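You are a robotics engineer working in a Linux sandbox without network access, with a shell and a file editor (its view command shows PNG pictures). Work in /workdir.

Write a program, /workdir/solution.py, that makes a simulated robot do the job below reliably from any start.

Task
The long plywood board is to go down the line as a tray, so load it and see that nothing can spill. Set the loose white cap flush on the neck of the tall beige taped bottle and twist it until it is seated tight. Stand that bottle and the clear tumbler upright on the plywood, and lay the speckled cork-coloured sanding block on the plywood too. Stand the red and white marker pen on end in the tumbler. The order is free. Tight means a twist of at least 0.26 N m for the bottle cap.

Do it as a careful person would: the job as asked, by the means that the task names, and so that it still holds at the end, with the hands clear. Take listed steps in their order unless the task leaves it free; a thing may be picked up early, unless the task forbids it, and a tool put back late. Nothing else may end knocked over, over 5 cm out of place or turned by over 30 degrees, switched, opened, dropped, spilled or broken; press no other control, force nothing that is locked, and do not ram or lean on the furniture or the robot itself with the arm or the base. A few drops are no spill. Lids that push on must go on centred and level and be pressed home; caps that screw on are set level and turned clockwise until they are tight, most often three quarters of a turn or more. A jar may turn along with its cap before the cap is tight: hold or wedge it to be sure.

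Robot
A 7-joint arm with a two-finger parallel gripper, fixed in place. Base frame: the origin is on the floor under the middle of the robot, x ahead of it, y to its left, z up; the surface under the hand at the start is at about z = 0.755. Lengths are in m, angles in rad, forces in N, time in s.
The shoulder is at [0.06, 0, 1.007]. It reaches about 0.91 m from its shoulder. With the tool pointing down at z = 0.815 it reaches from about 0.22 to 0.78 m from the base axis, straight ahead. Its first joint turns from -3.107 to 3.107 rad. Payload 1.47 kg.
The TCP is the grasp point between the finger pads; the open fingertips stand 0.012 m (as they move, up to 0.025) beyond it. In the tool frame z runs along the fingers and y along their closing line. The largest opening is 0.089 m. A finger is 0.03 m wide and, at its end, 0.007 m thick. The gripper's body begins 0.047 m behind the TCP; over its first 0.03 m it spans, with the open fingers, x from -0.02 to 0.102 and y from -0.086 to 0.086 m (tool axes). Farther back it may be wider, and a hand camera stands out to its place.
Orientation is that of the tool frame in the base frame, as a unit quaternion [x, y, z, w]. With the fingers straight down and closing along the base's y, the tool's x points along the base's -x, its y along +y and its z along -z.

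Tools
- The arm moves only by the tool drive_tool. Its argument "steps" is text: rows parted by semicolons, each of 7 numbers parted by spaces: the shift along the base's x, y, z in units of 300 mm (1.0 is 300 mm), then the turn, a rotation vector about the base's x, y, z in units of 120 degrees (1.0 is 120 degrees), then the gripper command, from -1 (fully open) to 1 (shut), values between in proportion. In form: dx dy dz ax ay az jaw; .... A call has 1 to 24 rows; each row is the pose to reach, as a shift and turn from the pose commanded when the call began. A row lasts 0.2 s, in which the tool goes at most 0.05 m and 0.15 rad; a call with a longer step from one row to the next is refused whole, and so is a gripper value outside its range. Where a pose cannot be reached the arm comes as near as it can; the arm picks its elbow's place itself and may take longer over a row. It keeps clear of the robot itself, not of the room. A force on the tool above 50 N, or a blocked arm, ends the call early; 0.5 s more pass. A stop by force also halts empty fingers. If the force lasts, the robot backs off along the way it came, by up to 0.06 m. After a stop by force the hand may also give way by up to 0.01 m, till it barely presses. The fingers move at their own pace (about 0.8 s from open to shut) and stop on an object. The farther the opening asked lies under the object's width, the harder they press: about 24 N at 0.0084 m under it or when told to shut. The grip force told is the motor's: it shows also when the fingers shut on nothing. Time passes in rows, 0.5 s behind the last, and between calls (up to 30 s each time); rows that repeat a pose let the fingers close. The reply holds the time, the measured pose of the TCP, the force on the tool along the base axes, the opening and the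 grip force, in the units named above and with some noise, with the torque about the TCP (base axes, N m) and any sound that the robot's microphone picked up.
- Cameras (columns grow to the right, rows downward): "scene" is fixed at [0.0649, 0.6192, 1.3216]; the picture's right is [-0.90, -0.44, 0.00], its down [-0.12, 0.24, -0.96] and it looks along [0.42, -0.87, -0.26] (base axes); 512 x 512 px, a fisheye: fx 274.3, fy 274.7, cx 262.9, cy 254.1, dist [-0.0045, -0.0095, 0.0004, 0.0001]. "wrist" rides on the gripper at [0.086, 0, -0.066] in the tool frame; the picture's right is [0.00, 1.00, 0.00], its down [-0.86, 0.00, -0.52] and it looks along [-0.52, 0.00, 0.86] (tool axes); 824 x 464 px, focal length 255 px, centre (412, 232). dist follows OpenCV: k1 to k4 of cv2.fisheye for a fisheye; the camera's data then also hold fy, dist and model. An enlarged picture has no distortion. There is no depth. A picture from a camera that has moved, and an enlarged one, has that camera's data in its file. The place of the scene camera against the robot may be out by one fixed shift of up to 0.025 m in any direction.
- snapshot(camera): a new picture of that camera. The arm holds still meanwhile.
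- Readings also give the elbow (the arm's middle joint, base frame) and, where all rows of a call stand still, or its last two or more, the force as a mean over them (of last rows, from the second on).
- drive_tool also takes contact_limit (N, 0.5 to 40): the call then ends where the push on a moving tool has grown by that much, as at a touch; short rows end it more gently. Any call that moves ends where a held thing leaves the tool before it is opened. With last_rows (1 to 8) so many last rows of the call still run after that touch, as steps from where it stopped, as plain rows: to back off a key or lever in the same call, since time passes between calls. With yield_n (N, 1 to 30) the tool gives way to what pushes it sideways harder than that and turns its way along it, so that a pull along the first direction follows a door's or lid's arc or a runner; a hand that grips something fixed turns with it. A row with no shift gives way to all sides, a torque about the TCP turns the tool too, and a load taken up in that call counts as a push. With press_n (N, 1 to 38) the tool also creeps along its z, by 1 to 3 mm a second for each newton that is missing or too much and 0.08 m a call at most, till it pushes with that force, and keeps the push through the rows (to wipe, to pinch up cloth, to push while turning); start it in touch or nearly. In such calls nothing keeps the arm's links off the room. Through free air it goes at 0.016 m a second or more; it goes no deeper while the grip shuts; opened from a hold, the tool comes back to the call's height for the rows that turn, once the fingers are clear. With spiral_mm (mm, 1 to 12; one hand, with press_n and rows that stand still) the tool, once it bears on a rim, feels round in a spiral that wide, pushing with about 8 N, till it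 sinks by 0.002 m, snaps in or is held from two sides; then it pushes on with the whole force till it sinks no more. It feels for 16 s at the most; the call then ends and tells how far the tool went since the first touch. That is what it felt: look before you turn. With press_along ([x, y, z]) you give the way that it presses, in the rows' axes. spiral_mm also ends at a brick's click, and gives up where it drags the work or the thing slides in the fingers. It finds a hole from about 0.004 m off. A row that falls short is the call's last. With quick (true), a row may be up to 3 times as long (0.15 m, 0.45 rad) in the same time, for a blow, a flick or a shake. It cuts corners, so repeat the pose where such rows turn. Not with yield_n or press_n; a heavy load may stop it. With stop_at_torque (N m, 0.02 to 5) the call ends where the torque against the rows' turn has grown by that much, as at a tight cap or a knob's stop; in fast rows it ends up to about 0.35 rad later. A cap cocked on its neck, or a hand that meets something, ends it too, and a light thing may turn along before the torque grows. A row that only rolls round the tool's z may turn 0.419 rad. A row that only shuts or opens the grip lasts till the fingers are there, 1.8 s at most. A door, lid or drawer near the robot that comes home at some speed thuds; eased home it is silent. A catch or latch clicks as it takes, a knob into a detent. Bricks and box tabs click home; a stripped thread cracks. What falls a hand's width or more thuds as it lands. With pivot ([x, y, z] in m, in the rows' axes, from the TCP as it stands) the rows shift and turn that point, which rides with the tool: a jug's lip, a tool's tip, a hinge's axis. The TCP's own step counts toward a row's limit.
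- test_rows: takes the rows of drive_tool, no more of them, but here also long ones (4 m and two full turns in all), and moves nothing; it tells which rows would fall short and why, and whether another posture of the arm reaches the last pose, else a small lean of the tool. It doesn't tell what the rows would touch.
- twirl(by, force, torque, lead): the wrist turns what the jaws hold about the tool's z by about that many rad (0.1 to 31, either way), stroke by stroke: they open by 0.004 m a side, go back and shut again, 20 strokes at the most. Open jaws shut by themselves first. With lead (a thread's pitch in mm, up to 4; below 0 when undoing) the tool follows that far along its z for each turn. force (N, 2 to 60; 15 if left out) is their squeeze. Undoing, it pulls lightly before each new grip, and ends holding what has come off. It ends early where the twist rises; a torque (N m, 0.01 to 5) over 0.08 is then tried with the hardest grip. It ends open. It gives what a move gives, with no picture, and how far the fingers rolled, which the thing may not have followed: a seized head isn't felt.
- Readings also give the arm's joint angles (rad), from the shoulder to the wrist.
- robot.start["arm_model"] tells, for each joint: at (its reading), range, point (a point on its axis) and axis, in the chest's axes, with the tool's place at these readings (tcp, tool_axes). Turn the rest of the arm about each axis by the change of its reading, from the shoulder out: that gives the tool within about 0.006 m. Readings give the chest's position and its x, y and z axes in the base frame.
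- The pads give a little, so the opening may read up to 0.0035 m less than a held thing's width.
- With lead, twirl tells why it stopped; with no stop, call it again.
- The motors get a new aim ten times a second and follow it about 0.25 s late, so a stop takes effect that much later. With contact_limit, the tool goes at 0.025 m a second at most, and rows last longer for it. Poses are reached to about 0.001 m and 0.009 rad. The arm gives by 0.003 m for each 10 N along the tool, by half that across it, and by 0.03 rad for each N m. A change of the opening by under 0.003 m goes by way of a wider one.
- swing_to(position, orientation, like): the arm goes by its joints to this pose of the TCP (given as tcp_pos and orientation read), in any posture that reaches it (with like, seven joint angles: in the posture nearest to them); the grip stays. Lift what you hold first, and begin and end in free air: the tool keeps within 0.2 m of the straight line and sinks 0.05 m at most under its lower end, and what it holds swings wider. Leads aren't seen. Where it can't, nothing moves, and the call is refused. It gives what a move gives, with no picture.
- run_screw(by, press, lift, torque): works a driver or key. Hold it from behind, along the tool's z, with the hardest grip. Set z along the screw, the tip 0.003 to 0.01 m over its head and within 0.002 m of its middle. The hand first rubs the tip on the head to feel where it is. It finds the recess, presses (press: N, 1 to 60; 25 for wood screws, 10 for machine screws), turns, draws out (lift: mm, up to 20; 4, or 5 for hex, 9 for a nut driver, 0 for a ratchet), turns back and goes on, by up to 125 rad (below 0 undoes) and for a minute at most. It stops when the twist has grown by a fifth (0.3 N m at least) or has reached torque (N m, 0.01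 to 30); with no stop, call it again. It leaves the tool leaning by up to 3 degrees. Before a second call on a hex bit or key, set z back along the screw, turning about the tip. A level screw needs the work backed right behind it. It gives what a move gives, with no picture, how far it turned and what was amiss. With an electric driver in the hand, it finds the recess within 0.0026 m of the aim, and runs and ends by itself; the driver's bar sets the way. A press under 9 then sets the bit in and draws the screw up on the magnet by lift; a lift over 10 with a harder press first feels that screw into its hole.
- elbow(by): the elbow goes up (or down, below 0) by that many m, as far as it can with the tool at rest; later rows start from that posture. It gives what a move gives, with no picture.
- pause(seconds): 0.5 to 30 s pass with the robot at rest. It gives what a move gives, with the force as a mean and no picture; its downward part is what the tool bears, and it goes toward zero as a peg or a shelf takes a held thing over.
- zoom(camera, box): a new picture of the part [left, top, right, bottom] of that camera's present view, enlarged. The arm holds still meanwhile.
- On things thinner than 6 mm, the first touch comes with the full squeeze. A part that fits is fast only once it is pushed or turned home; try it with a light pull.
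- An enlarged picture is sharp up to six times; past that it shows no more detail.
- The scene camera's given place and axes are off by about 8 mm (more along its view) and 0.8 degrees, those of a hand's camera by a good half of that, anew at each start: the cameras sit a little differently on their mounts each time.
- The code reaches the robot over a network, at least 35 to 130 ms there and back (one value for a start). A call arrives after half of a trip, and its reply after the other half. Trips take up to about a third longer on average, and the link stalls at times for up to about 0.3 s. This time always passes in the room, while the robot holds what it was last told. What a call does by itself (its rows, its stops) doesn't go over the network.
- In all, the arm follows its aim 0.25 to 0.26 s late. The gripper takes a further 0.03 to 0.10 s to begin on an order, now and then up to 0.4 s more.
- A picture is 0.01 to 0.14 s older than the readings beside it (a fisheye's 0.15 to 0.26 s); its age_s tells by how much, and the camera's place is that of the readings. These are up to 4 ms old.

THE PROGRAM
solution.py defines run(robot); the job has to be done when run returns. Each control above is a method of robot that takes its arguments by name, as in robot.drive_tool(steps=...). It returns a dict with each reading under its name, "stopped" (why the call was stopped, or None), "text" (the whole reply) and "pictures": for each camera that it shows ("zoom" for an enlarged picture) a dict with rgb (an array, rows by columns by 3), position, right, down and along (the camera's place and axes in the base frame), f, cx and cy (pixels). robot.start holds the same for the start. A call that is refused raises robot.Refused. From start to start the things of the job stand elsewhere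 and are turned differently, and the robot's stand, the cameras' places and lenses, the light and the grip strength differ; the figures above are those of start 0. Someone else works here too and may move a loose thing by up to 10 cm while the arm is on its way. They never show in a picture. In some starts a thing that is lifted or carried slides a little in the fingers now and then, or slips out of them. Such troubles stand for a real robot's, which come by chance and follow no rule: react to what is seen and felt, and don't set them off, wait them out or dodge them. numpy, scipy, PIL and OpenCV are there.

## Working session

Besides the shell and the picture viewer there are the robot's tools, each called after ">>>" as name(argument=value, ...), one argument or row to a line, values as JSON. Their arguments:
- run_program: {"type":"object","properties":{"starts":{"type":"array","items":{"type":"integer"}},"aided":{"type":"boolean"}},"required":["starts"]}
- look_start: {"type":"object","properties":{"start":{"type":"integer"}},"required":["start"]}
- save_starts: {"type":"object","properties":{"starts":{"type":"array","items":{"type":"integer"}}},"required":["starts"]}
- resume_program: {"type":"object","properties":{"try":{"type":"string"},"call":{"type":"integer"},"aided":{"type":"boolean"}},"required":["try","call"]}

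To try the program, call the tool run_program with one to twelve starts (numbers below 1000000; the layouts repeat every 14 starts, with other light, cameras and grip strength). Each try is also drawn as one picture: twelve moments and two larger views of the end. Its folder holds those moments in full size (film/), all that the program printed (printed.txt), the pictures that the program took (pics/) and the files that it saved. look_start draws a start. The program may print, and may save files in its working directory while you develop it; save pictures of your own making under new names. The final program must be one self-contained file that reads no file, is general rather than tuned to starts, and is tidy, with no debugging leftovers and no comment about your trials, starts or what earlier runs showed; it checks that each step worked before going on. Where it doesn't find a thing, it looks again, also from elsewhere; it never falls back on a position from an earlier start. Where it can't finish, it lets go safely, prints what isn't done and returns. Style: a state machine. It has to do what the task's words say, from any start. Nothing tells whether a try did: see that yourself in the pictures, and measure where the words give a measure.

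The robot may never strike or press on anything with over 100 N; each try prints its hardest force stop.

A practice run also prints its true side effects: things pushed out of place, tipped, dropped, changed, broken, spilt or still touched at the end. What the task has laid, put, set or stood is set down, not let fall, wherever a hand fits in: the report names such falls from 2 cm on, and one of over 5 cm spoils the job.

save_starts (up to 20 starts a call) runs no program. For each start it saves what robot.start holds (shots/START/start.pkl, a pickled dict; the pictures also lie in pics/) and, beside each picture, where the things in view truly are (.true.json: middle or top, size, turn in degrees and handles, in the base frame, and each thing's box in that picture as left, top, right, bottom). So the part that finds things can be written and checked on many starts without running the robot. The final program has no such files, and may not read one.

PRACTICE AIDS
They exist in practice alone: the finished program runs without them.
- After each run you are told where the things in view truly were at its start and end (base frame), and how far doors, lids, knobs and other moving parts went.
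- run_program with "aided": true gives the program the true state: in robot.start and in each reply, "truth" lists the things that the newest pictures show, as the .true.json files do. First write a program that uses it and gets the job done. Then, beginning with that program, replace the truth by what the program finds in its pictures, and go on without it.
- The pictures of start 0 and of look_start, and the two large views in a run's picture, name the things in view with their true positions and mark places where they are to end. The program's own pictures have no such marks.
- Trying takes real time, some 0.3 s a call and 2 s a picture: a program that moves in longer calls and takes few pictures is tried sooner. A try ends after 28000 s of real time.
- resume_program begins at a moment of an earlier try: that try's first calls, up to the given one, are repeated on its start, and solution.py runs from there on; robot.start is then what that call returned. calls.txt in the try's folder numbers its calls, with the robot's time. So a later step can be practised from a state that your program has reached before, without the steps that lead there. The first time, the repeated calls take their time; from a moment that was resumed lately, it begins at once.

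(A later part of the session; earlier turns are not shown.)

```bash
cd /workdir && cat dev/p1_head.py dev/p2_vision.py
```

```text
"""Load the plywood tray with the sanding block, the tumbler with the marker in it and the capped bottle.

The hand camera surveys the bench, calibrates its own mount and finds the things by their shapes and
colours. A state machine then takes the chores one by one: look, plan, grip, carry, set down, check.
The cap gets its last twist on the rubber belt, where a downward push keeps the bottle from turning.
Lengths are in m, angles in rad, forces in N.
"""
import collections
import contextlib
import copy
import enum
import itertools
import math
from dataclasses import dataclass, replace

import cv2
import numpy as np
from scipy.optimize import least_squares
from scipy.spatial import cKDTree
from scipy.spatial.transform import Rotation

UP = np.array([0.0, 0.0, 1.0])
STILL = np.zeros(3)

# The bench: the heights of its steel ledge, its belt and the board on that, and the square that is searched.
LEDGE_TOP, BELT_TOP, BOARD_TOP = 0.755, 0.747, 0.753
BENCH_MIDDLE, BENCH_HALF = np.array([0.45, 0.15, 0.752]), 0.75

# The things of the job.
BOARD_LENGTH, BOARD_WIDTH = 0.364, 0.135
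BLOCK_LENGTH, BLOCK_WIDTH, BLOCK_HEIGHT = 0.110, 0.062, 0.030
MARKER_LENGTH, MARKER_RADIUS = 0.135, 0.009
TUMBLER_RADIUS, TUMBLER_HEIGHT = 0.040, 0.092
CAP_RADIUS, CAP_HEIGHT = 0.0165, 0.016
BOTTLE_RADIUS, BOTTLE_HEIGHT, CAPPED_HEIGHT = 0.029, 0.253, 0.257
CAP_ENTRY, TUMBLER_FLOOR = 0.009, 0.014

# The hand, in the tool frame.
FULL_OPENING = 0.0888
CAMERA_PLACE = np.array([0.086, 0.0, -0.066])
CAMERA_AXES = np.array([[0.0, -0.856, -0.517], [1.0, 0.0, 0.0], [0.0, -0.517, 0.856]])
CAMERA_TILT = math.radians(31.1)
PICTURE_SIZE, FOCAL_LENGTH = np.array([824, 464]), 255.0

# The arm.
ELBOW_RANGE = (0.75, 2.85)
SAFE_HEIGHT = 1.12


def turn(vector):
    """The rotation matrix of a rotation vector."""
    return cv2.Rodrigues(np.asarray(vector, float))[0]


def turn_between(start, end):
    """The rotation vector, in base axes, that takes one orientation to another."""
    return Rotation.from_matrix(end @ start.T).as_rotvec()


def lean(azimuth, tilt):
    """Tool axes with the camera on the side of `azimuth` and the fingers tilted that way from straight down."""
    return turn(azimuth * UP) @ turn([0.0, -tilt, 0.0]) @ np.diag([1.0, -1.0, -1.0])


def heading(angle):
    return np.array([math.cos(angle), math.sin(angle), 0.0])


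def bearing(vector):
    return math.atan2(vector[1], vector[0])


def wrap(angle):
    return (angle + math.pi) % (2 * math.pi) - math.pi


def apart(a, b):
    """The level distance between two points."""
    return math.hypot(a[0] - b[0], a[1] - b[1])


def at_height(point, z):
    return np.array([point[0], point[1], z])


def finger_reach(opening):
    """How far the fingertips stand beyond the TCP at an opening."""
    return float(np.interp(opening, [0.0, 0.018, 0.034, 0.049, 0.067, 0.080, 0.089],
                           [0.0244, 0.0255, 0.0248, 0.0230, 0.0196, 0.0158, 0.0124]))


def hand_boxes(opening):
    """The hand as boxes (lowest corner, highest corner); the two fingers come first."""
    pad, tip = opening / 2, finger_reach(opening)
    knuckle = 0.056 + 0.36 * opening
    sides = [((-0.015, pad, tip - 0.042), (0.015, pad + 0.011, tip)),
             ((-0.015, pad, tip - 0.060), (0.015, pad + 0.022, tip - 0.030)),
             ((-0.010, 0.020, -0.095), (0.010, knuckle, -0.042))]
    boxes = []
    for low, high in sides:
        boxes += [(low, high), ((low[0], -high[1], low[2]), (high[0], -low[1], high[2]))]
    boxes += [((-0.024, -0.050, -0.085), (0.024, 0.050, -0.047)),
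              ((-0.038, -0.050, -0.190), (0.038, 0.050, -0.085)),
              ((-0.058, -0.018, -0.125), (-0.030, 0.018, -0.087)),
              ((0.035, -0.006, -0.135), (0.080, 0.006, -0.095)),
              ((0.076, -0.015, -0.102), (0.113, 0.015, -0.064))]
    return np.array(boxes)


def corners(box):
    return np.array(list(itertools.product(*box.T)))


@dataclass
class Thing:
    """Where a thing is: the middle of its underside and the way its axis points. A fallen cap may lie `awry`."""
    kind: str
    foot: np.ndarray
    yaw: float = 0.0
    awry: str = ""

    @property
    def grip(self):
        return GRIPS[self.awry or self.kind]


# ---------------------------------------------------------------------------------------------------------------
# Seeing
# ---------------------------------------------------------------------------------------------------------------

class Camera:
    """What is learnt about the hand camera: the error of its mount, and its colour cast."""

    def __init__(self):
        self.mount = np.zeros(6)
        self.gains = np.ones(3, np.float32)

    def calibrate(self, pictures):
        """Find the mount error under which the rays to matched features meet. Tells whether that worked."""
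        sift = cv2.SIFT_create(3000, contrastThreshold=0.02, enable_precise_upscale=True)
        rays, marks = [], []
        for picture in pictures:
            points, described = sift.detectAndCompute(cv2.cvtColor(picture.rgb, cv2.COLOR_RGB2GRAY), picture.clear)
            flat = (np.array([point.pt for point in points]).reshape(-1, 2) - picture.centre) / picture.focal
            ray = np.c_[flat, np.ones(len(flat))]
            rays.append(ray / np.linalg.norm(ray, axis=1, keepdims=True))
            marks.append(described)
        pairs = [(i, j, rays[i][best.queryIdx], rays[j][best.trainIdx])
                 for i, j in itertools.combinations(range(len(pictures)), 2) if min(len(rays[i]), len(rays[j])) > 2
                 for best, second in cv2.BFMatcher().knnMatch(marks[i], marks[j], k=2)
                 if best.distance < 0.75 * second.distance]
        if len(pairs) < 100:
            return False
        first, second, ray_a, ray_b = map(np.array, zip(*pairs))
        given_axes = np.array([picture.given_axes for picture in pictures])
        given_places = np.array([picture.given_place for picture in pictures])

        def misses(mount):
            axes, places = given_axes @ turn(mount[:3]), given_places + given_axes @ mount[3:]
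            a, b = np.einsum("nij,nj->ni", axes[first], ray_a), np.einsum("nij,nj->ni", axes[second], ray_b)
            base, normal = places[second] - places[first], np.cross(a, b)
            square = (normal ** 2).sum(1) + 1e-9
            depths = np.array([(np.cross(base, ray) * normal).sum(1) / square for ray in (b, a)])
            return (base * normal).sum(1) / np.sqrt(square) / (np.hypot(*depths) + 1e-9), depths

        mount = np.zeros(6)
        for gate, spread in ((0.03, 0.004), (0.006, 0.0015), (0.003, 0.001)):
            miss, depths = misses(mount)
            good = (np.abs(miss) < gate) & (depths.min(0) > 0.15) & (depths.max(0) < 3.0)
            mount = least_squares(lambda x: np.r_[misses(x)[0][good] / spread, x[:3] / 0.02, x[3:] / 0.01],
                                  mount, loss="cauchy").x
        if good.sum() < 100:
            return False
        self.mount = mount
        return True

    def balance(self, belt):
        """Correct the gains so that the colour seen on the belt becomes its plain grey-green."""
        gains = self.gains * BELT_COLOUR / belt
        self.gains = (gains / gains.mean()).astype(np.float32)


class Picture:
    """A picture of the hand camera, with the pixels that the hand itself covers masked out."""

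    def __init__(self, data, camera, opening):
        self.rgb = np.ascontiguousarray(data["rgb"], dtype=np.uint8)
        self.camera = camera
        self.focal = float(data["f"])
        self.centre = np.array([data["cx"], data["cy"]]) - 0.5
        self.given_place = np.array(data["position"], float)
        self.given_axes = np.array([data["right"], data["down"], data["along"]], float).T
        self.clear = np.full(self.rgb.shape[:2], 255, np.uint8)
        tool = self.given_axes @ CAMERA_AXES.T
        margin = np.array([[-1.0], [1.0]]) * [0.003, 0.001, 0.003]
        for box in hand_boxes(opening)[:7]:
            self.blank(self.given_place + (corners(box + margin) - CAMERA_PLACE) @ tool.T)

    @property
    def place(self):
        return self.given_place + self.given_axes @ self.camera.mount[3:]

    @property
    def colours(self):
        return cv2.GaussianBlur(self.rgb, (0, 0), 1.0) * self.camera.gains

    def pixels(self, points):
        """Column and row of each point; far outside the picture for points behind the camera."""
        local = (points - self.place) @ (self.given_axes @ turn(self.camera.mount[:3]))
        flat = local[..., :2] / np.maximum(local[..., 2:], 1e-3)
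        return np.clip(flat * self.focal + self.centre, -2e4, 2e4).astype(np.float32)

    def blank(self, points):
        """Mask out what the convex hull of the points covers."""
        cv2.fillConvexPoly(self.clear, cv2.convexHull(np.rint(self.pixels(points)).astype(np.int32)), 0)

    def without(self, bodies):
        """A copy with some bodies, given as points, masked out."""
        other = copy.copy(self)
        other.clear = self.clear.copy()
        for points in bodies:
            other.blank(points)
        return other

    def read(self, image, points):
        """The values that an image of this picture's size has at the points; zero outside it."""
        columns, rows = np.rint(self.pixels(points)).astype(int).T
        inside = (columns >= 0) & (columns < image.shape[1]) & (rows >= 0) & (rows < image.shape[0])
        return image[rows * inside, columns * inside] * inside

    def spread(self, points, step):
        """The colours seen at a level grid of points `step` apart, and where they are seen at all."""
        pixels = self.pixels(points)
        blur = 0.4 * step * self.focal / max(np.abs(self.place[2] - points[0, 0, 2]), 0.05)
        rgb = cv2.GaussianBlur(self.rgb, (0, 0), blur) if blur > 0.7 else self.rgb
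        colours = cv2.remap(rgb, pixels, None, cv2.INTER_LINEAR, borderMode=cv2.BORDER_REPLICATE)
        seen = cv2.remap(self.clear, pixels, None, cv2.INTER_NEAREST) > 0
        return colours.astype(np.float32) * self.camera.gains, seen


BELT_COLOUR = np.array([97.0, 107.0, 105.0])


def ramp(values, low, high):
    return np.clip((values - low) / (high - low), 0.0, 1.0)


def warmth(colours):
    return (colours[..., 0] - colours[..., 2]) / (colours[..., 0] + colours[..., 2] + 20)


def redness(colours):
    return (colours[..., 0] - colours[..., 1]) / (colours[..., 0] + colours[..., 1] + 20)


def wood(colours, step):
    return ramp(warmth(colours), 0.09, 0.17) * ramp(redness(colours), 0.26, 0.20) * ramp(colours[..., 0], 40, 70)


def cork(colours, step):
    """Wood colour that is speckled: its shade varies in every direction, unlike at an edge."""
    down, across = np.gradient(cv2.GaussianBlur(np.log(colours[..., 1] + 10), (0, 0), max(0.0006 / step, 0.3)))
    xx, yy, xy = (cv2.GaussianBlur(part, (0, 0), 0.0025 / step) for part in (across ** 2, down ** 2, across * down))
    weakest = np.maximum((xx + yy) / 2 - np.hypot((xx - yy) / 2, xy), 0)
    return wood(colours, step) * ramp(np.sqrt(weakest), 0.014, 0.026)


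def red(colours, step):
    return ramp(redness(colours), 0.14, 0.26) * ramp(colours[..., 2] / (colours[..., 1] + 1), 0.7, 0.85)


def white(colours, step):
    return ramp(colours.min(-1), 90, 150) * ramp(np.abs(warmth(colours) - 0.02), 0.12, 0.07)


def pale(colours, step):
    """White that is brighter than what lies around it."""
    shade = colours.mean(-1)
    return white(colours, step) * ramp(shade / cv2.GaussianBlur(shade, (0, 0), 0.012 / step), 1.0, 1.1)


def beige(colours, step):
    warm = warmth(colours)
    return ramp(warm, 0.025, 0.055) * ramp(warm, 0.22, 0.17) * ramp(colours[..., 0], 45, 70)


def edges(colours, step):
    """The direction of clear edges as a doubled angle, so that both sides of a line agree."""
    smooth = cv2.GaussianBlur(colours, (0, 0), 0.7)
    slope = (cv2.Scharr(smooth, -1, 1, 0) + 1j * cv2.Scharr(smooth, -1, 0, 1)) / 32
    return (slope ** 2).sum(-1) / ((np.abs(slope) ** 2).sum(-1) + 30)


def patch(length, width, shift=0.0):
    """A template that wants its feature inside a rectangle."""
    def weights(x, y, step):
        return ramp(np.maximum(np.abs(x - shift) - length / 2, np.abs(y) - width / 2), step / 2, -step / 2)
    return weights


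def framed(length, width, band, shift=0.0):
    """A template that wants its feature inside a rectangle and not in a band around it."""
    def weights(x, y, step):
        inside = patch(length, width, shift)(x, y, step)
        around = patch(length + 2 * band, width + 2 * band, shift)(x, y, step) - inside
        return inside - around * inside.sum() / around.sum()
    return weights


def disc(radius, hole=-1.0):
    def weights(x, y, step):
        distance = np.hypot(x, y)
        return ramp(distance - radius, step / 2, -step / 2) * (distance > hole)
    return weights


def ring(radius):
    """A template that wants edges running along a circle."""
    def weights(x, y, step):
        return np.exp(-0.5 * ((np.hypot(x, y) - radius) / step) ** 2 - 2j * np.arctan2(y, x))
    return weights


@dataclass
class Look:
    """How a thing looks: layers of (height over its foot, feature, template, weight).

    It fits within `radius` and repeats after a turn by `period`. It is sought on a grid of `step` and counts as
    found with a score of `enough`; the score shrinks if less than the share `in_view` is seen. A round top is
    given as `rim`: its height and the radii of its edges.
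    """
    layers: list
    radius: float
    period: float = 0.0
    step: float = 0.002
    enough: float = 0.5
    in_view: float = 0.5
    rim: tuple = ()


def marker_layers(height, cap_weight):
    """The red cap, the red tail and the white barrel between them."""
    return [(height, red, framed(0.046, 0.018, 0.005, 0.0445), cap_weight),
            (height, red, framed(0.010, 0.015, 0.005, -0.0625), 1), (height, white, patch(0.070, 0.010, -0.018), 1)]


CAP_EDGE, NECK_EDGES = 0.0161, (0.0122, 0.0135)
BLOCK_LAYERS = [(BLOCK_HEIGHT, cork, framed(BLOCK_LENGTH, BLOCK_WIDTH, 0.012), 1),
                (BLOCK_HEIGHT, cork, patch(BLOCK_LENGTH, BLOCK_WIDTH), 1)]
TUMBLER_LAYERS = [(TUMBLER_HEIGHT, edges, ring(0.039), 2), (0.003, edges, ring(0.027), 1)]
BOARD_LOOK = Look([(0.0, wood, framed(BOARD_LENGTH, BOARD_WIDTH, 0.02), 1)], 0.23, math.pi, 0.005, 0.6)
FROM_AFAR = {
    "board": BOARD_LOOK,
    "block": Look(BLOCK_LAYERS, 0.085, math.pi, 0.0025, 0.4),
    "marker": Look(marker_layers(MARKER_RADIUS, 2), 0.08, 2 * math.pi, 0.003, 0.35),
    "tumbler": Look(TUMBLER_LAYERS, 0.05, enough=0.15),
    "cap": Look([(CAP_HEIGHT, edges, ring(CAP_RADIUS), 3), (CAP_HEIGHT, white, disc(0.013), 1)], 0.025, enough=0.35),
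    "bottle": Look([(z, beige, disc(BOTTLE_RADIUS), 1) for z in (0.02, 0.07, 0.12, 0.17, 0.21)], 0.035,
                   step=0.004, enough=0.4),
}
FROM_NEAR = {
    "board": replace(BOARD_LOOK, step=0.002, in_view=0.05),
    "block": Look(BLOCK_LAYERS, 0.085, math.pi, 0.0008, 0.66),
    "marker": Look(marker_layers(0.015, 1), 0.08, 2 * math.pi, 0.0008, 0.62),
    "tumbler": Look(TUMBLER_LAYERS, 0.045, step=0.0008, enough=0.43),
    "cap": Look([(CAP_HEIGHT, edges, ring(CAP_EDGE), 4), (CAP_HEIGHT, white, disc(0.013), 1)], 0.02,
                step=0.0004, enough=0.58, rim=(CAP_HEIGHT, CAP_EDGE)),
    "cap on its side": Look([(0.022, pale, framed(CAP_HEIGHT, 2 * CAP_RADIUS, 0.006), 1)], 0.028, math.pi,
                            step=0.0006, enough=0.75),
    "bottle": Look([*((BOTTLE_HEIGHT, edges, ring(radius), 1.5) for radius in NECK_EDGES),
                    (0.22, beige, disc(0.024, 0.020), 1)], 0.027, step=0.0004, rim=(BOTTLE_HEIGHT, *NECK_EDGES)),
    "capped bottle": Look([(CAPPED_HEIGHT, edges, ring(CAP_EDGE), 3), (CAPPED_HEIGHT, white, disc(0.013), 1),
                           (0.21, beige, disc(0.026, 0.022), 1)], 0.029, step=0.0004, enough=0.58,
                          rim=(CAPPED_HEIGHT, CAP_EDGE)),
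}


def level_grid(middle, half, step):
    """Points of a square level grid; x grows with the column and y with the row."""
    ticks = np.arange(-round(half / step), round(half / step) + 1) * step
    return np.stack([*np.meshgrid(ticks, ticks), np.zeros((len(ticks),) * 2)], -1) + middle


def correlate(image, kernel):
    if np.iscomplexobj(kernel):
        return correlate(image.real, kernel.real) - correlate(image.imag, kernel.imag)
    return cv2.matchTemplate(np.ascontiguousarray(image, np.float32), np.ascontiguousarray(kernel, np.float32),
                             cv2.TM_CCORR)


def match(look, pictures, middle, half, yaws=None, count=1):
    """The best places for a look within `half` of `middle`, as a list of (foot, yaw, score)."""
    step = look.step
    kernel_grid, places = level_grid(STILL, look.radius, step), level_grid(middle, half, step)
    grid = level_grid(middle, (len(kernel_grid) // 2 + len(places) // 2) * step, step)
    fused = {}
    for height, feature, _, _ in look.layers:
        if (height, feature) not in fused:
            total, views = 0.0, 0.0
            for picture in pictures:
                colours, seen = picture.spread(grid + height * UP, step)
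                total, views = total + feature(colours, step) * seen, views + seen
            fused[height, feature] = total, views
    if yaws is None:
        yaws = np.arange(0.0, look.period, math.radians(5)) if look.period else [0.0]
    best, best_yaw = np.full(places.shape[:2], -1.0), np.zeros(places.shape[:2])
    for yaw in yaws:
        x, y = kernel_grid @ heading(yaw), kernel_grid @ heading(yaw + math.pi / 2)
        score = 0.0
        for height, feature, template, weight in look.layers:
            total, views = fused[height, feature]
            kernel = template(x, y, step)
            for part in [kernel] if np.iscomplexobj(kernel) else [np.maximum(kernel, 0), np.minimum(kernel, 0)]:
                if part.any():
                    least = np.abs(part).sum() * max(look.in_view, 0.35 * (len(pictures) - 1))
                    score = score + weight * correlate(total, part) / np.maximum(correlate(views, np.abs(part)), least)
        score /= sum(layer[3] for layer in look.layers)
        best_yaw[score > best] = yaw
        best = np.maximum(best, score)
    found = []
    for _ in range(count):
        peak = np.unravel_index(best.argmax(), best.shape)
        distance = np.linalg.norm(places - places[peak], axis=-1)
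        weights = np.maximum(best - best[peak] + 0.04, 0) * (distance < 3.5 * step)
        found.append(((places * weights[..., None]).sum((0, 1)) / weights.sum(), best_yaw[peak], best[peak]))
        best[distance < max(look.radius / 2, 0.02)] = -1.0
    return found


def gauge(picture, middle, radii):
    """The middle of a level rim that is near a point. The rim's size tells its height."""
    look = Look([(0.0, edges, ring(radius), 1) for radius in radii], max(radii) + 0.002, step=0.0002)
    sight = (picture.place - middle) / (picture.place - middle)[2]
    found = [match(look, [picture], middle + rise * sight, 0.003)[0] for rise in np.arange(-0.005, 0.0051, 0.0005)]
    middles, _, scores = map(np.array, zip(*found))
    weights = np.maximum(scores - scores.max() + 0.04, 0)
    return weights @ middles / weights.sum()


def recognise(look, picture, guess, half, support, yaw=None):
    """The best place for a look within `half` of a guess, and near a yaw if one is given; roughly, then finely."""
    rough = replace(look, step=2.5 * look.step)
    (foot, yaw, _), = match(rough, [picture], guess, half, None if yaw is None else [yaw])
    yaws = yaw + np.radians(np.arange(-6, 7)) if look.period else None
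    foot, yaw, score = match(look, [picture], at_height(foot, support(foot)), 0.012, yaws)[0]
    if look.rim and score > look.enough and np.linalg.norm(foot + look.rim[0] * UP - picture.place) < 0.2:
        foot = at_height(gauge(picture, foot + look.rim[0] * UP, look.rim[1:]), foot[2])
    return foot, yaw, score


def hollow_side_up(picture, cap):
    """Whether a cap shows a bright rim around a darker inside."""
    circle = np.array([heading(angle) for angle in np.linspace(0, 2 * math.pi, 36)])
    shade = picture.colours.mean(-1)
    top = cap + CAP_HEIGHT * UP
    rim, inside = (np.median(picture.read(shade, top + radius * circle)) for radius in (0.015, 0.012))
    log("hollow", round(rim / inside, 2))
    return bool(rim > 1.3 * inside)


def marker_stands(pictures, tumbler):
    """Whether pictures from several sides agree on a red end over the tumbler's rim and a barrel inside it."""
    def agreed(features, radius, low, high):
        points = np.vstack([level_grid(tumbler.foot + z * UP, radius, 0.003).reshape(-1, 3)
                            for z in np.arange(low, high, 0.003)])
        return np.all([picture.read(sum(feature(picture.colours, 0) for feature in features) > 0.4, points)
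                       for picture in pictures], 0).sum()

    log("marker", agreed([red], 0.07, TUMBLER_HEIGHT + 0.02, MARKER_LENGTH + 0.015), agreed([red, white], 0.024, 0.025, 0.06))
    return (agreed([red], 0.07, TUMBLER_HEIGHT + 0.02, MARKER_LENGTH + 0.015) > 8
            and agreed([red, white], 0.024, 0.025, 0.06) > 30)
```

```bash
cd /workdir && cat dev/p3_motion.py dev/p4_plan.py
```

```text
# ---------------------------------------------------------------------------------------------------------------
# Moving
# ---------------------------------------------------------------------------------------------------------------

class Trouble(Exception):
    """A step did not work."""


@dataclass
class Pose:
    """A pose of the tool whose closing line is level."""
    position: np.ndarray
    azimuth: float
    tilt: float = 0.0

    @property
    def axes(self):
        return lean(self.azimuth, self.tilt)

    def shifted(self, by):
        return replace(self, position=self.position + by)

    def raised(self, by):
        return self.shifted(by * UP)


class Kinematics:
    """The arm's geometry, to tell beforehand what it reaches and where its links will be."""

    def __init__(self, start):
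        model = start["arm_model"]
        chest, chest_axes = np.array(start["chest position"]), np.array(start["chest axes"])
        self.points = chest + np.array(model["point"]) @ chest_axes
        self.shafts = np.array(model["axis"]) @ chest_axes
        self.shafts /= np.linalg.norm(self.shafts, axis=1, keepdims=True)
        self.tcp = chest + np.array(model["tcp"]) @ chest_axes
        self.tool = Rotation.from_matrix((np.array(model["tool_axes"]) @ chest_axes).T).as_matrix()
        self.readings = np.array(model["at"])
        self.limits = np.array(model["range"]) + [0.1, -0.1]
        self.limits[3] = ELBOW_RANGE
        self.shoulder = self.points[1]
        wrist = (self.points[5] - self.tcp) @ self.tool
        self.wrist_behind, self.wrist_aside = -wrist[2], math.hypot(*wrist[:2])
        self.reach = np.linalg.norm(self.forward(np.eye(7)[3] * ELBOW_RANGE[0])[2][5] - self.shoulder)

    def outward(self, point):
        return bearing(point - self.shoulder)

    def twist(self, pose):
        """How far the hand is turned from having its camera on the outside."""
        return wrap(pose.azimuth - self.outward(pose.position))

    def forward(self, joints):
        """The TCP, the tool's axes, and a point on each joint's shaft with that shaft's direction."""
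        axes, shift, points, shafts = np.eye(3), np.zeros(3), [], []
        for point, shaft, angle in zip(self.points, self.shafts, joints - self.readings):
            points.append(axes @ point + shift)
            shafts.append(axes @ shaft)
            axes = axes @ turn(shaft * angle)
            shift = points[-1] - axes @ point
        return axes @ self.tcp + shift, axes @ self.tool, np.array(points), np.array(shafts)

    def solve(self, pose, joints=None):
        """Joint angles for a pose, with the elbow up or near the given ones; None if it is out of reach."""
        ease, wanted = np.array([1.0, 1.0, 0.4, 1.0, 1.0, 1.0, 1.0]), pose.axes
        x, y, z = (self.shoulder - pose.position) @ wanted
        if math.hypot(math.hypot(x, y) - self.wrist_aside, z + self.wrist_behind) > self.reach:
            return None
        if joints is None:
            joints = np.array([self.outward(pose.position), 0.0, 0.0, 1.6, 0.0, 1.3, -self.twist(pose)])
        for _ in range(40):
            tcp, axes, points, shafts = self.forward(joints)
            miss = np.r_[pose.position - tcp, 0.3 * cv2.Rodrigues(wanted @ axes.T)[0].ravel()]
            if np.linalg.norm(miss) < 5e-4:
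                return joints
            jacobian = np.vstack([np.cross(shafts, tcp - points).T, 0.3 * shafts.T]) * ease
            change = ease * (jacobian.T @ np.linalg.solve(jacobian @ jacobian.T + 1e-4 * np.eye(6), miss))
            joints = np.clip(joints + change * min(1.0, 0.4 / np.abs(change).max()), *self.limits.T)
        return None

    def links(self, joints):
        """Points along the middle of the forearm and the wrist."""
        tcp, axes, points, shafts = self.forward(joints)
        return np.vstack([points[5] - np.linspace(0.0, 0.32, 9)[:, None] * shafts[4],
                          np.linspace(points[5], tcp - 0.24 * axes[:, 2], 3)])

    def between(self, start, end, shares):
        """Poses on the straight line between two. The twist goes the way that the wrist can, ahead of any tilting."""
        poses, tilting = [], abs(end.tilt - start.tilt) > 0.1
        for share in shares:
            position = start.position + share * (end.position - start.position)
            left = max(1 - share / 0.85, 0.0) ** 1.5 if tilting else 1 - share
            twist = self.twist(end) + left * (self.twist(start) - self.twist(end))
            poses.append(Pose(position, self.outward(position) + twist, start.tilt + share * (end.tilt - start.tilt)))
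        return poses


class Arm:
    """The robot's controls, in metres and radians."""

    def __init__(self, robot):
        self.robot = robot
        self.reply = robot.start
        self.kinematics = Kinematics(robot.start)
        self.camera = Camera()
        self.aperture = FULL_OPENING
        self.aim = self.position

    @property
    def position(self):
        return np.array(self.reply["tcp_pos"])

    @property
    def axes(self):
        return Rotation.from_quat(self.reply["orientation"]).as_matrix()

    @property
    def pose(self):
        axes = self.axes
        azimuth = bearing(axes[:, 1]) + math.pi / 2
        return Pose(self.position, azimuth, math.atan2(axes[:, 2] @ heading(azimuth), -axes[2, 2]))

    @property
    def opening(self):
        return self.reply["gripper_width"]

    @property
    def force(self):
        return np.array(self.reply.get("mean force", self.reply["ft_force"]))

    def drive(self, rows, **options):
        """Run rows of (shift, rotation vector) from the commanded pose. Gives the reason if they were stopped."""
        jaw = 1 - 2 * self.aperture / FULL_OPENING
        steps = "; ".join(" ".join(f"{value:.6f}" for value in (*shift / 0.3, *spin / math.radians(120), jaw))
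                          for shift, spin in rows)
        self.reply = self.robot.drive_tool(steps=steps, **options)
        log(*(["stop:", self.reply["stopped"]] if self.reply["stopped"] and "force on the tool changed" not in self.reply["stopped"] else []))
        self.aim = self.aim + rows[-1][0]
        if self.reply["stopped"] or "press_n" in options or np.linalg.norm(self.aim - self.position) > 0.004:
            self.aim = self.position
        return self.reply["stopped"]

    def rest(self, rows=3):
        self.drive([(STILL, STILL)] * rows)

    def set_jaws(self, aperture):
        self.aperture = aperture
        self.rest()

    def move(self, target, pace=0.045):
        """Go straight to a pose, gently at both ends and by at most `pace` in a row."""
        start = self.pose
        roll = turn_between(start.axes, self.axes)
        for count in itertools.count(2):
            shares = (1 - np.cos(np.linspace(0, math.pi, count + 1))) / 2
            path = [(pose.position, turn((1 - share) * roll) @ pose.axes)
                    for share, pose in zip(shares, self.kinematics.between(start, target, shares))]
            if all(np.linalg.norm(b[0] - a[0]) <= pace and np.linalg.norm(turn_between(a[1], b[1])) <= 0.12
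                   for a, b in zip(path, path[1:])):
                break
        for first in range(1, len(path), 24):
            stretch = path[first:first + 24]
            stopped = self.drive([(position - self.aim, turn_between(self.axes, axes)) for position, axes in stretch])
            if stopped:
                raise Trouble(f"a move was stopped: {stopped}")
            if not self.is_at(*stretch[-1]):
                log("lagging", self.position - stretch[-1][0])
                self.rest()
        self.confirm(target)

    def swing(self, target):
        """Go to a pose high over the bench: by the joints, which also sets the posture straight, or else straight."""
        joints = self.kinematics.solve(target)
        if joints is None:
            raise Trouble("a pose is out of reach")
        try:
            self.reply = self.robot.swing_to(position=target.position.tolist(), like=joints.tolist(),
                                             orientation=Rotation.from_matrix(target.axes).as_quat().tolist())
            self.aim = target.position
            self.confirm(target)
        except self.robot.Refused:
            log("swing refused", joints, self.reply["joint angles"])
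            self.move(target)

    def is_at(self, position, axes):
        return np.linalg.norm(position - self.position) < 0.008 and np.linalg.norm(turn_between(self.axes, axes)) < 0.06

    def confirm(self, target):
        if not self.is_at(target.position, target.axes):
            log("short", target, self.position, self.reply["joint angles"], self.reply["text"][:300])
            raise Trouble("the arm fell short of its aim")

    def lower(self, end, limit, pace=0.003):
        """Go down to a point close to straight below, or until the push grows by `limit`. Tells whether it touched."""
        while True:
            start = self.position
            aside, depth = at_height(end - self.aim, 0.0), min(start[2] - end[2], 24 * pace)
            count = max(math.ceil(depth / pace - 1e-6), 2)
            rows = [(aside * min(row / 2, 1) - UP * depth * row / count, STILL) for row in range(1, count + 1)]
            if self.drive(rows, contact_limit=limit):
                return True
            if depth > 0.004 and start[2] - self.position[2] < depth / 2:
                raise Trouble("the arm does not go down")
            if depth < 24 * pace:
                return False

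    def bear(self, push):
        """Push along the fingers with a force, giving way sideways so that what is under them does not lean."""
        for _ in range(4):
            self.drive([(STILL, STILL)] * 12, press_n=push, yield_n=1.0)
            if abs(self.force[2] - push) < 2.0 and np.linalg.norm(self.force[:2]) < 1.0:
                break
        log("bear", push, _, self.force)

    def rise(self, by):
        """Go straight up, gently at first."""
        self.drive([(by * (row / 5) ** 2 * UP, STILL) for row in range(1, 6)])

    def roll(self, rows, step, **options):
        """Turn clockwise about the upright, by `step` in each row. Gives the torque that is felt against it."""
        self.drive([(STILL, -step * row * UP) for row in range(1, rows + 1)], **options)
        return self.reply["ft_torque"][2]

    def settle(self):
        self.reply = self.robot.pause(seconds=0.5)

    def snapshot(self):
        self.settle()
        return Picture(self.robot.snapshot(camera="wrist")["pictures"]["wrist"], self.camera, self.opening)

    def zoom(self, point, radius):
        """An enlarged picture of what lies within `radius` of a point."""
        self.settle()
        local = (self.axes.T @ (point - self.position) - CAMERA_PLACE) @ CAMERA_AXES
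        depth = max(local[2], 0.04)
        half = np.clip(FOCAL_LENGTH * radius / depth, 40, PICTURE_SIZE / 2)
        middle = np.clip(PICTURE_SIZE / 2 + FOCAL_LENGTH * local[:2] / depth, half, PICTURE_SIZE - half)
        reply = self.robot.zoom(camera="wrist", box=[int(edge) for edge in (*middle - half, *middle + half)])
        return Picture(reply["pictures"]["zoom"], self.camera, self.opening)


# ---------------------------------------------------------------------------------------------------------------
# The bench
# ---------------------------------------------------------------------------------------------------------------

def cylinder(radius, height):
    """Points on the side and the top of an upright cylinder that stands on the origin."""
    circle = np.array([heading(angle) for angle in np.linspace(0, 2 * math.pi, 28, endpoint=False)])
    return np.vstack([radius * circle + z * UP for z in np.linspace(0, height, math.ceil(height / 0.012) + 1)]
                     + [0.5 * radius * circle + height * UP])


def brick(length, width, height):
    """Points all through a brick that lies on the origin."""
    spans = ((-length / 2, length / 2), (-width / 2, width / 2), (0.0, height))
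    return np.array(list(itertools.product(*(np.linspace(low, high, math.ceil((high - low) / 0.01) + 1)
                                             for low, high in spans))))


SHAPES = {"board": brick(BOARD_LENGTH, BOARD_WIDTH, 0.0),
          "block": brick(BLOCK_LENGTH, BLOCK_WIDTH, BLOCK_HEIGHT),
          "marker": brick(MARKER_LENGTH, 2 * MARKER_RADIUS, 2 * MARKER_RADIUS),
          "tumbler": cylinder(TUMBLER_RADIUS, TUMBLER_HEIGHT),
          "cap": cylinder(CAP_RADIUS, CAP_HEIGHT),
          "bottle": np.vstack([cylinder(BOTTLE_RADIUS, 0.21), cylinder(CAP_RADIUS, 0.047) + 0.21 * UP]),
          "standing marker": cylinder(0.06, 0.045) + TUMBLER_HEIGHT * UP}


def shape(thing, margin=0.0):
    """Points that outline a thing where it is."""
    points = SHAPES[thing.kind]
    return thing.foot + (points + margin * np.sign(points)) @ turn(thing.yaw * UP).T


def inside_board(board, points):
    """How far each point lies inside the board's edge."""
    local = np.abs((points - board.foot) @ turn(board.yaw * UP))
    return np.minimum(BOARD_LENGTH / 2 - local[..., 0], BOARD_WIDTH / 2 - local[..., 1])


class Bench:
    """What is known of the bench: the things of the job, the belt, and the clutter as a cloud of points."""
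    STEP = 0.005

    def __init__(self):
        self.things = {}
        self.grid = level_grid(BENCH_MIDDLE, BENCH_HALF, self.STEP)
        self.across, self.belt_edges = heading(0.0), (0.0, 0.0)
        self.bare_belt = np.zeros(self.grid.shape[:2], bool)
        self.clutter = np.zeros((0, 3))

    def inside_belt(self, points):
        """How far each point lies inside the belt's edges."""
        return np.minimum(points @ self.across - self.belt_edges[0], self.belt_edges[1] - points @ self.across)

    def depth_in(self, mask):
        """For each cell of the grid, how far it lies inside a mask."""
        return cv2.distanceTransform(mask.astype(np.uint8), cv2.DIST_L2, 5) * self.STEP

    def support(self, point):
        """The height of what a thing at this place stands on."""
        if inside_board(self.things["board"], point) > 0:
            return BOARD_TOP
        return BELT_TOP if self.inside_belt(point) > 0 else LEDGE_TOP

    def taken(self, kind, foot):
        """Whether the bottle stands where another thing seems to be; its round shoulder can look like a rim."""
        return (kind not in ("bottle", "board") and "bottle" in self.things
                and apart(foot, self.things["bottle"].foot) < BOTTLE_RADIUS)

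    def note(self, thing):
        """Record where a thing is; nothing else can be in that place."""
        self.things[thing.kind] = thing
        distances, _ = cKDTree(shape(thing)[:, :2]).query(self.clutter[:, :2], distance_upper_bound=0.008)
        self.clutter = self.clutter[distances > 0.008]

    def from_above(self, pictures):
        """The median colour of each cell, and whether it was seen."""
        colours, seen = map(np.array, zip(*(picture.spread(self.grid, self.STEP) for picture in pictures)))
        median = np.ma.median(np.ma.array(colours, mask=np.stack([~seen] * 3, -1)), 0)
        return median.filled(0).astype(np.float32) + 1, seen.any(0)

    def belt_colour(self, colours, seen):
        """The colour that surrounds the board."""
        beyond = -inside_board(self.things["board"], self.grid)
        return np.median(colours[seen & (beyond > 0.012) & (beyond < 0.04)], 0)

    def chart(self, pictures):
        """Outline the belt and whatever lies about that is not part of the job."""
        pictures = [picture.without(shape(thing, 0.008) for thing in self.things.values()) for picture in pictures]
        colours, seen = self.from_above(pictures)
        ratio = np.log(cv2.GaussianBlur(colours / self.belt_colour(colours, seen), (0, 0), 0.7))
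        shade = ratio.mean(-1)
        alike = (np.abs(shade) < 0.4) & (np.linalg.norm(ratio - shade[..., None], axis=-1) < 0.03)
        for thing in self.things.values():
            seen &= cKDTree(shape(thing)[:, :2]).query(self.grid[..., :2], distance_upper_bound=0.02)[0] > 0.02
        self.fit_belt(self.grid[seen], np.where(alike[seen], 1.0, -1.0))
        inside = self.inside_belt(self.grid)
        self.bare_belt = (inside > 0) & (alike | ~seen)

        blobs = self.depth_in(~self.bare_belt & (inside > 0.01))
        heights = np.minimum(5 * blobs, 0.13) * (cv2.dilate(blobs, np.ones((11, 11))) > 0.02)
        ledge = seen & (inside < 0) & (inside > -0.2)
        heights[ledge & ((colours.min(-1) < 0.7 * colours.max(-1)) | (shade < -0.15))] = 0.025
        wooden = ledge & (self.depth_in(~ledge | (wood(colours, self.STEP) < 0.3)) < 0.02)
        heights[wooden] = np.maximum(heights[wooden], self.wood_heights(pictures, self.grid[wooden]))
        hidden = cv2.erode(heights, np.ones((3, 3))) - 0.01
        self.clutter = np.vstack([self.grid[(hidden < z) & (z <= heights)] + z * UP for z in np.arange(1, 14) / 100])

    def fit_belt(self, points, votes):
        """Find the straight strip that gathers the most votes."""
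        best = 0.0
        for angle in np.radians(np.arange(0.0, 180.0, 1.0)):
            offsets = points @ heading(angle)
            sums = np.r_[0.0, np.cumsum(np.bincount(((offsets - offsets.min()) / self.STEP).astype(int), votes))]
            gains = sums - np.minimum.accumulate(sums)
            if gains.max() > best:
                best, last = gains.max(), gains.argmax()
                self.across = heading(angle)
                self.belt_edges = offsets.min() + self.STEP * np.array([sums[:last].argmin(), last])

    def wood_heights(self, pictures, feet):
        """Over each foot, the highest point that shows wood in nearly all pictures."""
        masks = [wood(picture.colours, self.STEP) > 0.3 for picture in pictures]
        heights = np.zeros(len(feet))
        for height in np.arange(2, 11) / 100:
            views = np.array([picture.read(picture.clear, feet + height * UP) > 0 for picture in pictures])
            solid = np.array([picture.read(mask, feet + height * UP) for picture, mask in zip(pictures, masks)])
            heights[(views.sum(0) >= 3) & ((solid & views).sum(0) >= 0.8 * views.sum(0))] = height
        return heights
```

```bash
cd /workdir && cat dev/p5_planner.py
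```

```text
# ---------------------------------------------------------------------------------------------------------------
# Planning
# ---------------------------------------------------------------------------------------------------------------

@dataclass
class Grip:
    """How a kind of thing is gripped; heights are over its foot and tilts in degrees.

    A thing that is turned by `pitch` on its way is set down on its `heel`: so far behind and above its foot.
    The wrist does that best with the given `twist`. It is carried so far over the bench, its `clearance`, that it
    does not drag if it slides in the fingers.
    """
    width: float
    opening: float
    lowest_tip: float
    contact_height: float
    tilts: tuple
    shifts: tuple = (0.0,)
    pitch: float = 0.0
    heel: tuple = (0.0, 0.0)
    twist: float = 0.0
    clearance: float = 0.025


GRIPS = {"block": Grip(BLOCK_WIDTH, 0.080, 0.005, 0.018, (0, 15, 25, 35, 43, 50), (0.0, -0.017, 0.017, -0.034, 0.034)),
         "tumbler": Grip(2 * TUMBLER_RADIUS, FULL_OPENING, 0.056, 0.085, (0, 15, 25, 35, 43, 50, 57), clearance=0.037),
         "marker": Grip(2 * MARKER_RADIUS, 0.042, 0.002, MARKER_RADIUS, (-20, -10), (0.04, 0.028),
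                        math.radians(72), (MARKER_LENGTH / 2, MARKER_RADIUS)),
         "cap": Grip(2 * CAP_RADIUS, 0.055, 0.0025, 0.009, (0, -12, 15, -22, 30)),
         "upturned cap": Grip(2 * CAP_RADIUS, 0.055, 0.002, 0.009, (-22, -16), (0.0,),
                              math.radians(80), (CAP_RADIUS, 0.0), 1.4),
         "cap on its side": Grip(2 * CAP_RADIUS, 0.055, 0.004, CAP_RADIUS, (-20, -12), (0.008,),
                                 math.radians(70), (CAP_HEIGHT / 2, 0.0), 1.4),
         "bottle": Grip(0.030, 0.060, 0.233, 0.246, (0, 20, 35, 45, 55, 65))}

# How high the hand stops for a look over what it is going to grip, and before it goes down into or onto a thing.
HOVER = 0.05
ENTRIES = {"tumbler": 0.10, "bottle": 0.045}


@dataclass
class Hold:
    """A thing in the hand: its outline and the point it is set down on, in the tool frame."""
    thing: Thing
    grasp: Pose

    def __post_init__(self):
        self.grip = self.thing.grip
        anchor = self.thing.foot - self.grip.heel[0] * heading(self.grasp.azimuth) + self.grip.heel[1] * UP
        self.anchor = (anchor - self.grasp.position) @ self.grasp.axes * [1.0, 0.0, 1.0]
        self.points = (shape(self.thing) - self.grasp.position) @ self.grasp.axes

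    def outline(self, pose):
        return pose.position + self.points @ pose.axes.T

    def pose_for(self, spot, azimuth):
        """The tool's pose that sets the thing down on a spot."""
        tilt = self.grasp.tilt + self.grip.pitch
        return Pose(spot - lean(azimuth, tilt) @ self.anchor, azimuth, tilt)

    def left_at(self, pose):
        """The thing as it stands once it is let go at a pose."""
        askew = 0.0 if self.thing.awry else self.thing.yaw - self.grasp.azimuth
        return replace(self.thing, foot=pose.position + pose.axes @ self.anchor, yaw=pose.azimuth + askew)


def cheapest(options, further_cost):
    """Of options given as (cost, option), the one that costs least with further_cost(option, budget) added."""
    least, best = math.inf, None
    for cost, option in sorted(options, key=lambda pair: pair[0]):
        if cost >= least - 0.05:
            break
        cost += further_cost(option, least - cost)
        if cost < least:
            least, best = cost, option
    return least, best


def box_gap(points, boxes):
    """The least distance from any point to any box; below zero for a point inside one."""
    beyond = np.abs(points[:, None] - boxes.mean(1)) - (boxes[:, 1] - boxes[:, 0]) / 2
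    return (np.linalg.norm(np.maximum(beyond, 0), axis=-1) + np.minimum(beyond.max(-1), 0)).min(initial=1.0)


def camera_pose(place, azimuth, elevation):
    """The tool's pose that puts the camera at a place, looking `elevation` off straight down."""
    tilt = elevation + CAMERA_TILT
    return Pose(place - lean(azimuth, tilt) @ CAMERA_PLACE, azimuth, tilt)


class Planner:
    """Chooses poses and routes that the arm reaches and that keep clear of what is on the bench."""

    def __init__(self, kinematics, bench):
        self.kinematics, self.bench = kinematics, bench
        self.failed = collections.deque(maxlen=2)

    def obstacles(self, *ignored):
        """What must not be touched, as (points, wanted clearance, weight)."""
        column = cylinder(0.065, 0.4) + self.kinematics.shoulder - 0.3 * UP
        groups = [(self.bench.clutter, 0.012, 2.0), (column, 0.03, 4.0)]
        groups += [(shape(thing), *((0.03, 10.0) if kind == "bottle" else (0.015, 3.0)))
                   for kind, thing in self.bench.things.items() if kind not in ("board", *ignored)]
        return [(cKDTree(points), wanted, weight) for points, wanted, weight in groups if len(points)]

    def crowding(self, poses, opening, obstacles, budget, hold=None):
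        """A cost for passing through poses: it grows near obstacles, near the arm's limits and where it failed."""
        cost = sum(0.8 for failed in self.failed if apart(poses[0].position, failed.position) < 0.015
                   and np.linalg.norm(turn_between(poses[0].axes, failed.axes)) < 0.3)
        boxes, joints = hand_boxes(opening), None
        for pose in poses:
            joints = self.kinematics.solve(pose, joints)
            if joints is None and pose is not poses[0]:
                joints = self.kinematics.solve(pose)
            if joints is None or cost > budget:
                return math.inf
            cost += max(0.0, 1.05 - joints[3], joints[3] - 2.6)
            links, axes = self.kinematics.links(joints), pose.axes
            for tree, wanted, weight in obstacles:
                near = tree.data[tree.query_ball_point(pose.position - 0.08 * axes[:, 2], 0.16)]
                gap = min(box_gap((near - pose.position) @ axes, boxes), tree.query(links)[0].min() - 0.06)
                if hold:
                    gap = min(gap, tree.query(hold.outline(pose), distance_upper_bound=0.04)[0].min() - 0.004)
                cost += weight * max(1 - gap / wanted, 0) ** 2
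        return cost

    def azimuths(self, point, grip, widest=2.4):
        """Azimuths for the hand at a point, each with a cost for how far the wrist twists."""
        return [(0.25 * abs(twist - grip.twist), self.kinematics.outward(point) + twist)
                for twist in np.arange(-widest, widest + 0.01, 0.2)]

    def views(self, point):
        """Poses that look at a point: from as nearly overhead as the arm reaches, then from either side."""
        outward, backs = self.kinematics.outward(point), (0.0, 0.05, 0.1, 0.15, 0.2, 0.25)
        for twists, distances in (((0.0, -1.0, 1.0, -1.7, 1.7), backs), ((-0.8, -1.5, -2.2), backs[3:]),
                                  ((0.8, 1.5, 2.2), backs[3:])):
            for back, twist in itertools.product(distances, twists):
                place = at_height(point, SAFE_HEIGHT + 0.105) - back * heading(outward + twist)
                pose = camera_pose(place, outward + twist, math.atan2(back, place[2] - point[2]))
                if self.kinematics.solve(pose) is not None:
                    yield pose
                    break

    def lookout(self, hold, entry):
        """A pose behind and beside an entry pose, from which the hand does not hide what is under that."""
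        behind = entry.shifted(-0.1 * heading(entry.azimuth))
        options = [(0.0, behind.shifted(aside * entry.axes[:, 1])) for aside in (-0.12, 0.12)]
        obstacles, width = self.obstacles(hold.thing.kind), hold.grip.width
        _, pose = cheapest(options, lambda pose, budget: self.crowding([pose], width, obstacles, budget, hold))
        return pose or entry

    def beside_bottle(self, hold):
        """A low pose near the bottle and away from the bench's edge, from which the held cap can go straight up."""
        start, obstacles = hold.grasp.raised(hold.grip.clearance), self.obstacles("cap")
        middle, options = at_height(self.bench.things["bottle"].foot, start.position[2]), []
        for distance, angle in itertools.product((0.13, 0.15, 0.18, 0.21), np.arange(0.0, 2 * math.pi, 0.25)):
            place = middle + distance * heading(angle)
            cost = 2 * distance + 2 * apart(place, start.position) + 8 * max(0.06 - self.bench.inside_belt(place), 0)
            azimuth = self.kinematics.outward(place) + self.kinematics.twist(start)
            options.append((cost, Pose(place, azimuth, start.tilt)))
        _, pose = cheapest(options, lambda pose, budget: self.crowding(
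            [pose.raised(by) for by in np.linspace(0, BOTTLE_HEIGHT, 5)], hold.grip.width, obstacles, budget, hold))
        return pose or start

    def high_over(self, pose):
        """The nearest pose over this one that is clear of everything on the bench."""
        outward = heading(self.kinematics.outward(pose.position))
        changes = itertools.product((0.0, -0.03, 0.03, -0.06, 0.06, -0.1, 0.1, -0.15, -0.2, -0.25), (0.0, 0.4, -0.4))
        for shift, tilting in sorted(changes, key=lambda change: abs(change[0]) + 0.3 * abs(change[1])):
            high = Pose(at_height(pose.position, SAFE_HEIGHT) + shift * outward, pose.azimuth, pose.tilt + tilting)
            if self.kinematics.solve(high) is not None:
                return high
        raise Trouble("the arm cannot rise here")

    def grasp(self, thing, tilt):
        """The best pose for gripping a thing at a tilt, as (cost, pose)."""
        grip = thing.grip
        height = grip.lowest_tip + finger_reach(grip.width) * math.cos(tilt) + 0.015 * abs(math.sin(tilt))
        back = max(height - grip.contact_height, 0.0) * math.tan(tilt)
        if thing.kind in ("block", "marker"):
            azimuths = [(0.25 * abs(wrap(azimuth - self.kinematics.outward(thing.foot))), azimuth)
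                        for azimuth in (thing.yaw, thing.yaw + math.pi)]
        elif thing.awry == "cap on its side":
            azimuths = [(0.0, thing.yaw), (3.0, thing.yaw + math.pi)]
        else:
            azimuths = self.azimuths(thing.foot, grip)
        over = thing.foot + height * UP
        options = [(cost + 0.2 * rank, Pose(over + (shift - back) * heading(azimuth), azimuth, tilt))
                   for cost, azimuth in azimuths for rank, shift in enumerate(grip.shifts)]
        obstacles = self.obstacles(thing.kind)
        return cheapest(options, lambda pose, budget: self.crowding([pose, pose.raised(HOVER)], grip.opening,
                                                                    obstacles, budget))

    def spots(self, kind, goal):
        """Where a thing may be set down, as (cost, spot).

        On the board, the tumbler gets the middle, the bottle the end that is nearer to it, and the block the other.
        """
        things = self.bench.things
        if goal == "bottle":
            return [(0.0, things["bottle"].foot + (BOTTLE_HEIGHT - CAP_ENTRY) * UP)]
        if goal == "tumbler":
            foot = things["tumbler"].foot
            return [(0.0, foot + TUMBLER_FLOOR * UP - 0.012 * heading(self.kinematics.outward(foot)))]
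        board, shoulder = things["board"], self.kinematics.shoulder
        if goal == "belt":
            room = self.bench.depth_in(self.bench.bare_belt & (inside_board(board, self.bench.grid) < 0))
            cells = self.bench.grid[::4, ::4][room[::4, ::4] > BOTTLE_RADIUS + 0.015]
            cap = things["cap"].foot if kind == "bottle" and "cap" in things else shoulder
            return [(3 * apart(cell, things[kind].foot) + 2 * apart(cell, shoulder)
                     + 10 * max(0.19 - apart(cell, cap), 0), at_height(cell, BELT_TOP))
                    for cell in cells if apart(cell, shoulder) < 0.68]
        wanted = 0.0 if kind == "tumbler" else 0.11
        bottles_end = (things.get("bottle", board).foot - board.foot) @ heading(board.yaw)
        return [(12 * abs(abs(along) - wanted) + 15 * abs(across) + (kind == "block" and along * bottles_end > 0),
                 at_height(board.foot + turn(board.yaw * UP) @ [along, across, 0.0], BOARD_TOP))
                for along in np.linspace(-0.1375, 0.1375, 21) for across in np.linspace(-0.022, 0.022, 5)]

    def set_down(self, hold, goal):
        """The best pose for letting a held thing go at its goal, as (cost, pose)."""
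        kind = hold.thing.kind
        options = [(cost + twisting, (spot, azimuth)) for cost, spot in self.spots(kind, goal)
                   for twisting, azimuth in self.azimuths(spot, hold.grip, 2.4 if kind == "cap" else 1.2)]
        obstacles = self.obstacles(kind, goal)

        def further_cost(option, budget):
            pose, edge_cost = hold.pose_for(*option), 0.0
            if goal == "board":
                edge_cost = max(1 - inside_board(self.bench.things["board"], hold.outline(pose)).min() / 0.012, 0)
                if edge_cost > 0.7:
                    return math.inf
            poses = [pose, pose.raised(max(ENTRIES.get(goal, 0.0), HOVER))]
            if hold.thing.awry:
                poses.append(replace(pose, tilt=hold.grasp.tilt))
            return edge_cost + self.crowding(poses, hold.grip.opening, obstacles, budget, hold)

        cost, option = cheapest(options, further_cost)
        return cost, option and hold.pose_for(*option)

    def pick(self, thing, goal):
        """The grasp that suits best both where a thing is and where it has to go."""
        best = (math.inf, None)
        for rank, tilt in enumerate(np.radians(thing.grip.tilts)):
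            cost, grasp = self.grasp(thing, tilt)
            cost += (0.3 if thing.kind == "cap" else 0.12) * rank
            if cost < best[0]:
                best = min(best, (cost + self.set_down(Hold(thing, grasp), goal)[0], grasp), key=lambda pair: pair[0])
        if best[1] is None:
            raise Trouble(f"no way to grip the {thing.kind} and reach its place")
        return best[1]

    def route(self, hold, start, end, least_lift):
        """Poses that take a held thing to `end`: up, over by as low and short a way as is clear, and down."""
        span = end.position - start.position
        aside = heading(bearing(span) + math.pi / 2)
        options = []
        for lift in least_lift + np.array([0.0, 0.015, 0.04, 0.075, 0.12]):
            first = start.raised(lift)
            last = end.raised(max(first.position[2] - end.position[2], 0.0))
            options.append((16 * lift, [first, last]))
            for share, offset in itertools.product((0.0, 0.25, 0.5, 0.75), (0.0, -0.04, 0.04, -0.09, 0.09, -0.18, 0.18)):
                via = self.kinematics.between(first, last, [share])[0]
                via = via.shifted(offset * aside + (last.position[2] - via.position[2]) * UP)
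                options.append((16 * lift + 0.1 + 1.5 * abs(offset), [first, via, last]))
        obstacles = self.obstacles(hold.thing.kind)

        def further_cost(stops, budget):
            poses = [pose for a, b in zip(stops, stops[1:]) for pose in self.kinematics.between(
                a, b, np.linspace(0, 1, 3 + int(np.linalg.norm(b.position - a.position) / 0.025))[1:])]
            return self.crowding(poses, hold.grip.width, obstacles, 2 * budget, hold) / 2

        cost, stops = cheapest(options, further_cost)
        if stops is None:
            raise Trouble(f"no way to carry the {hold.thing.kind}")
        return stops + [end]
```

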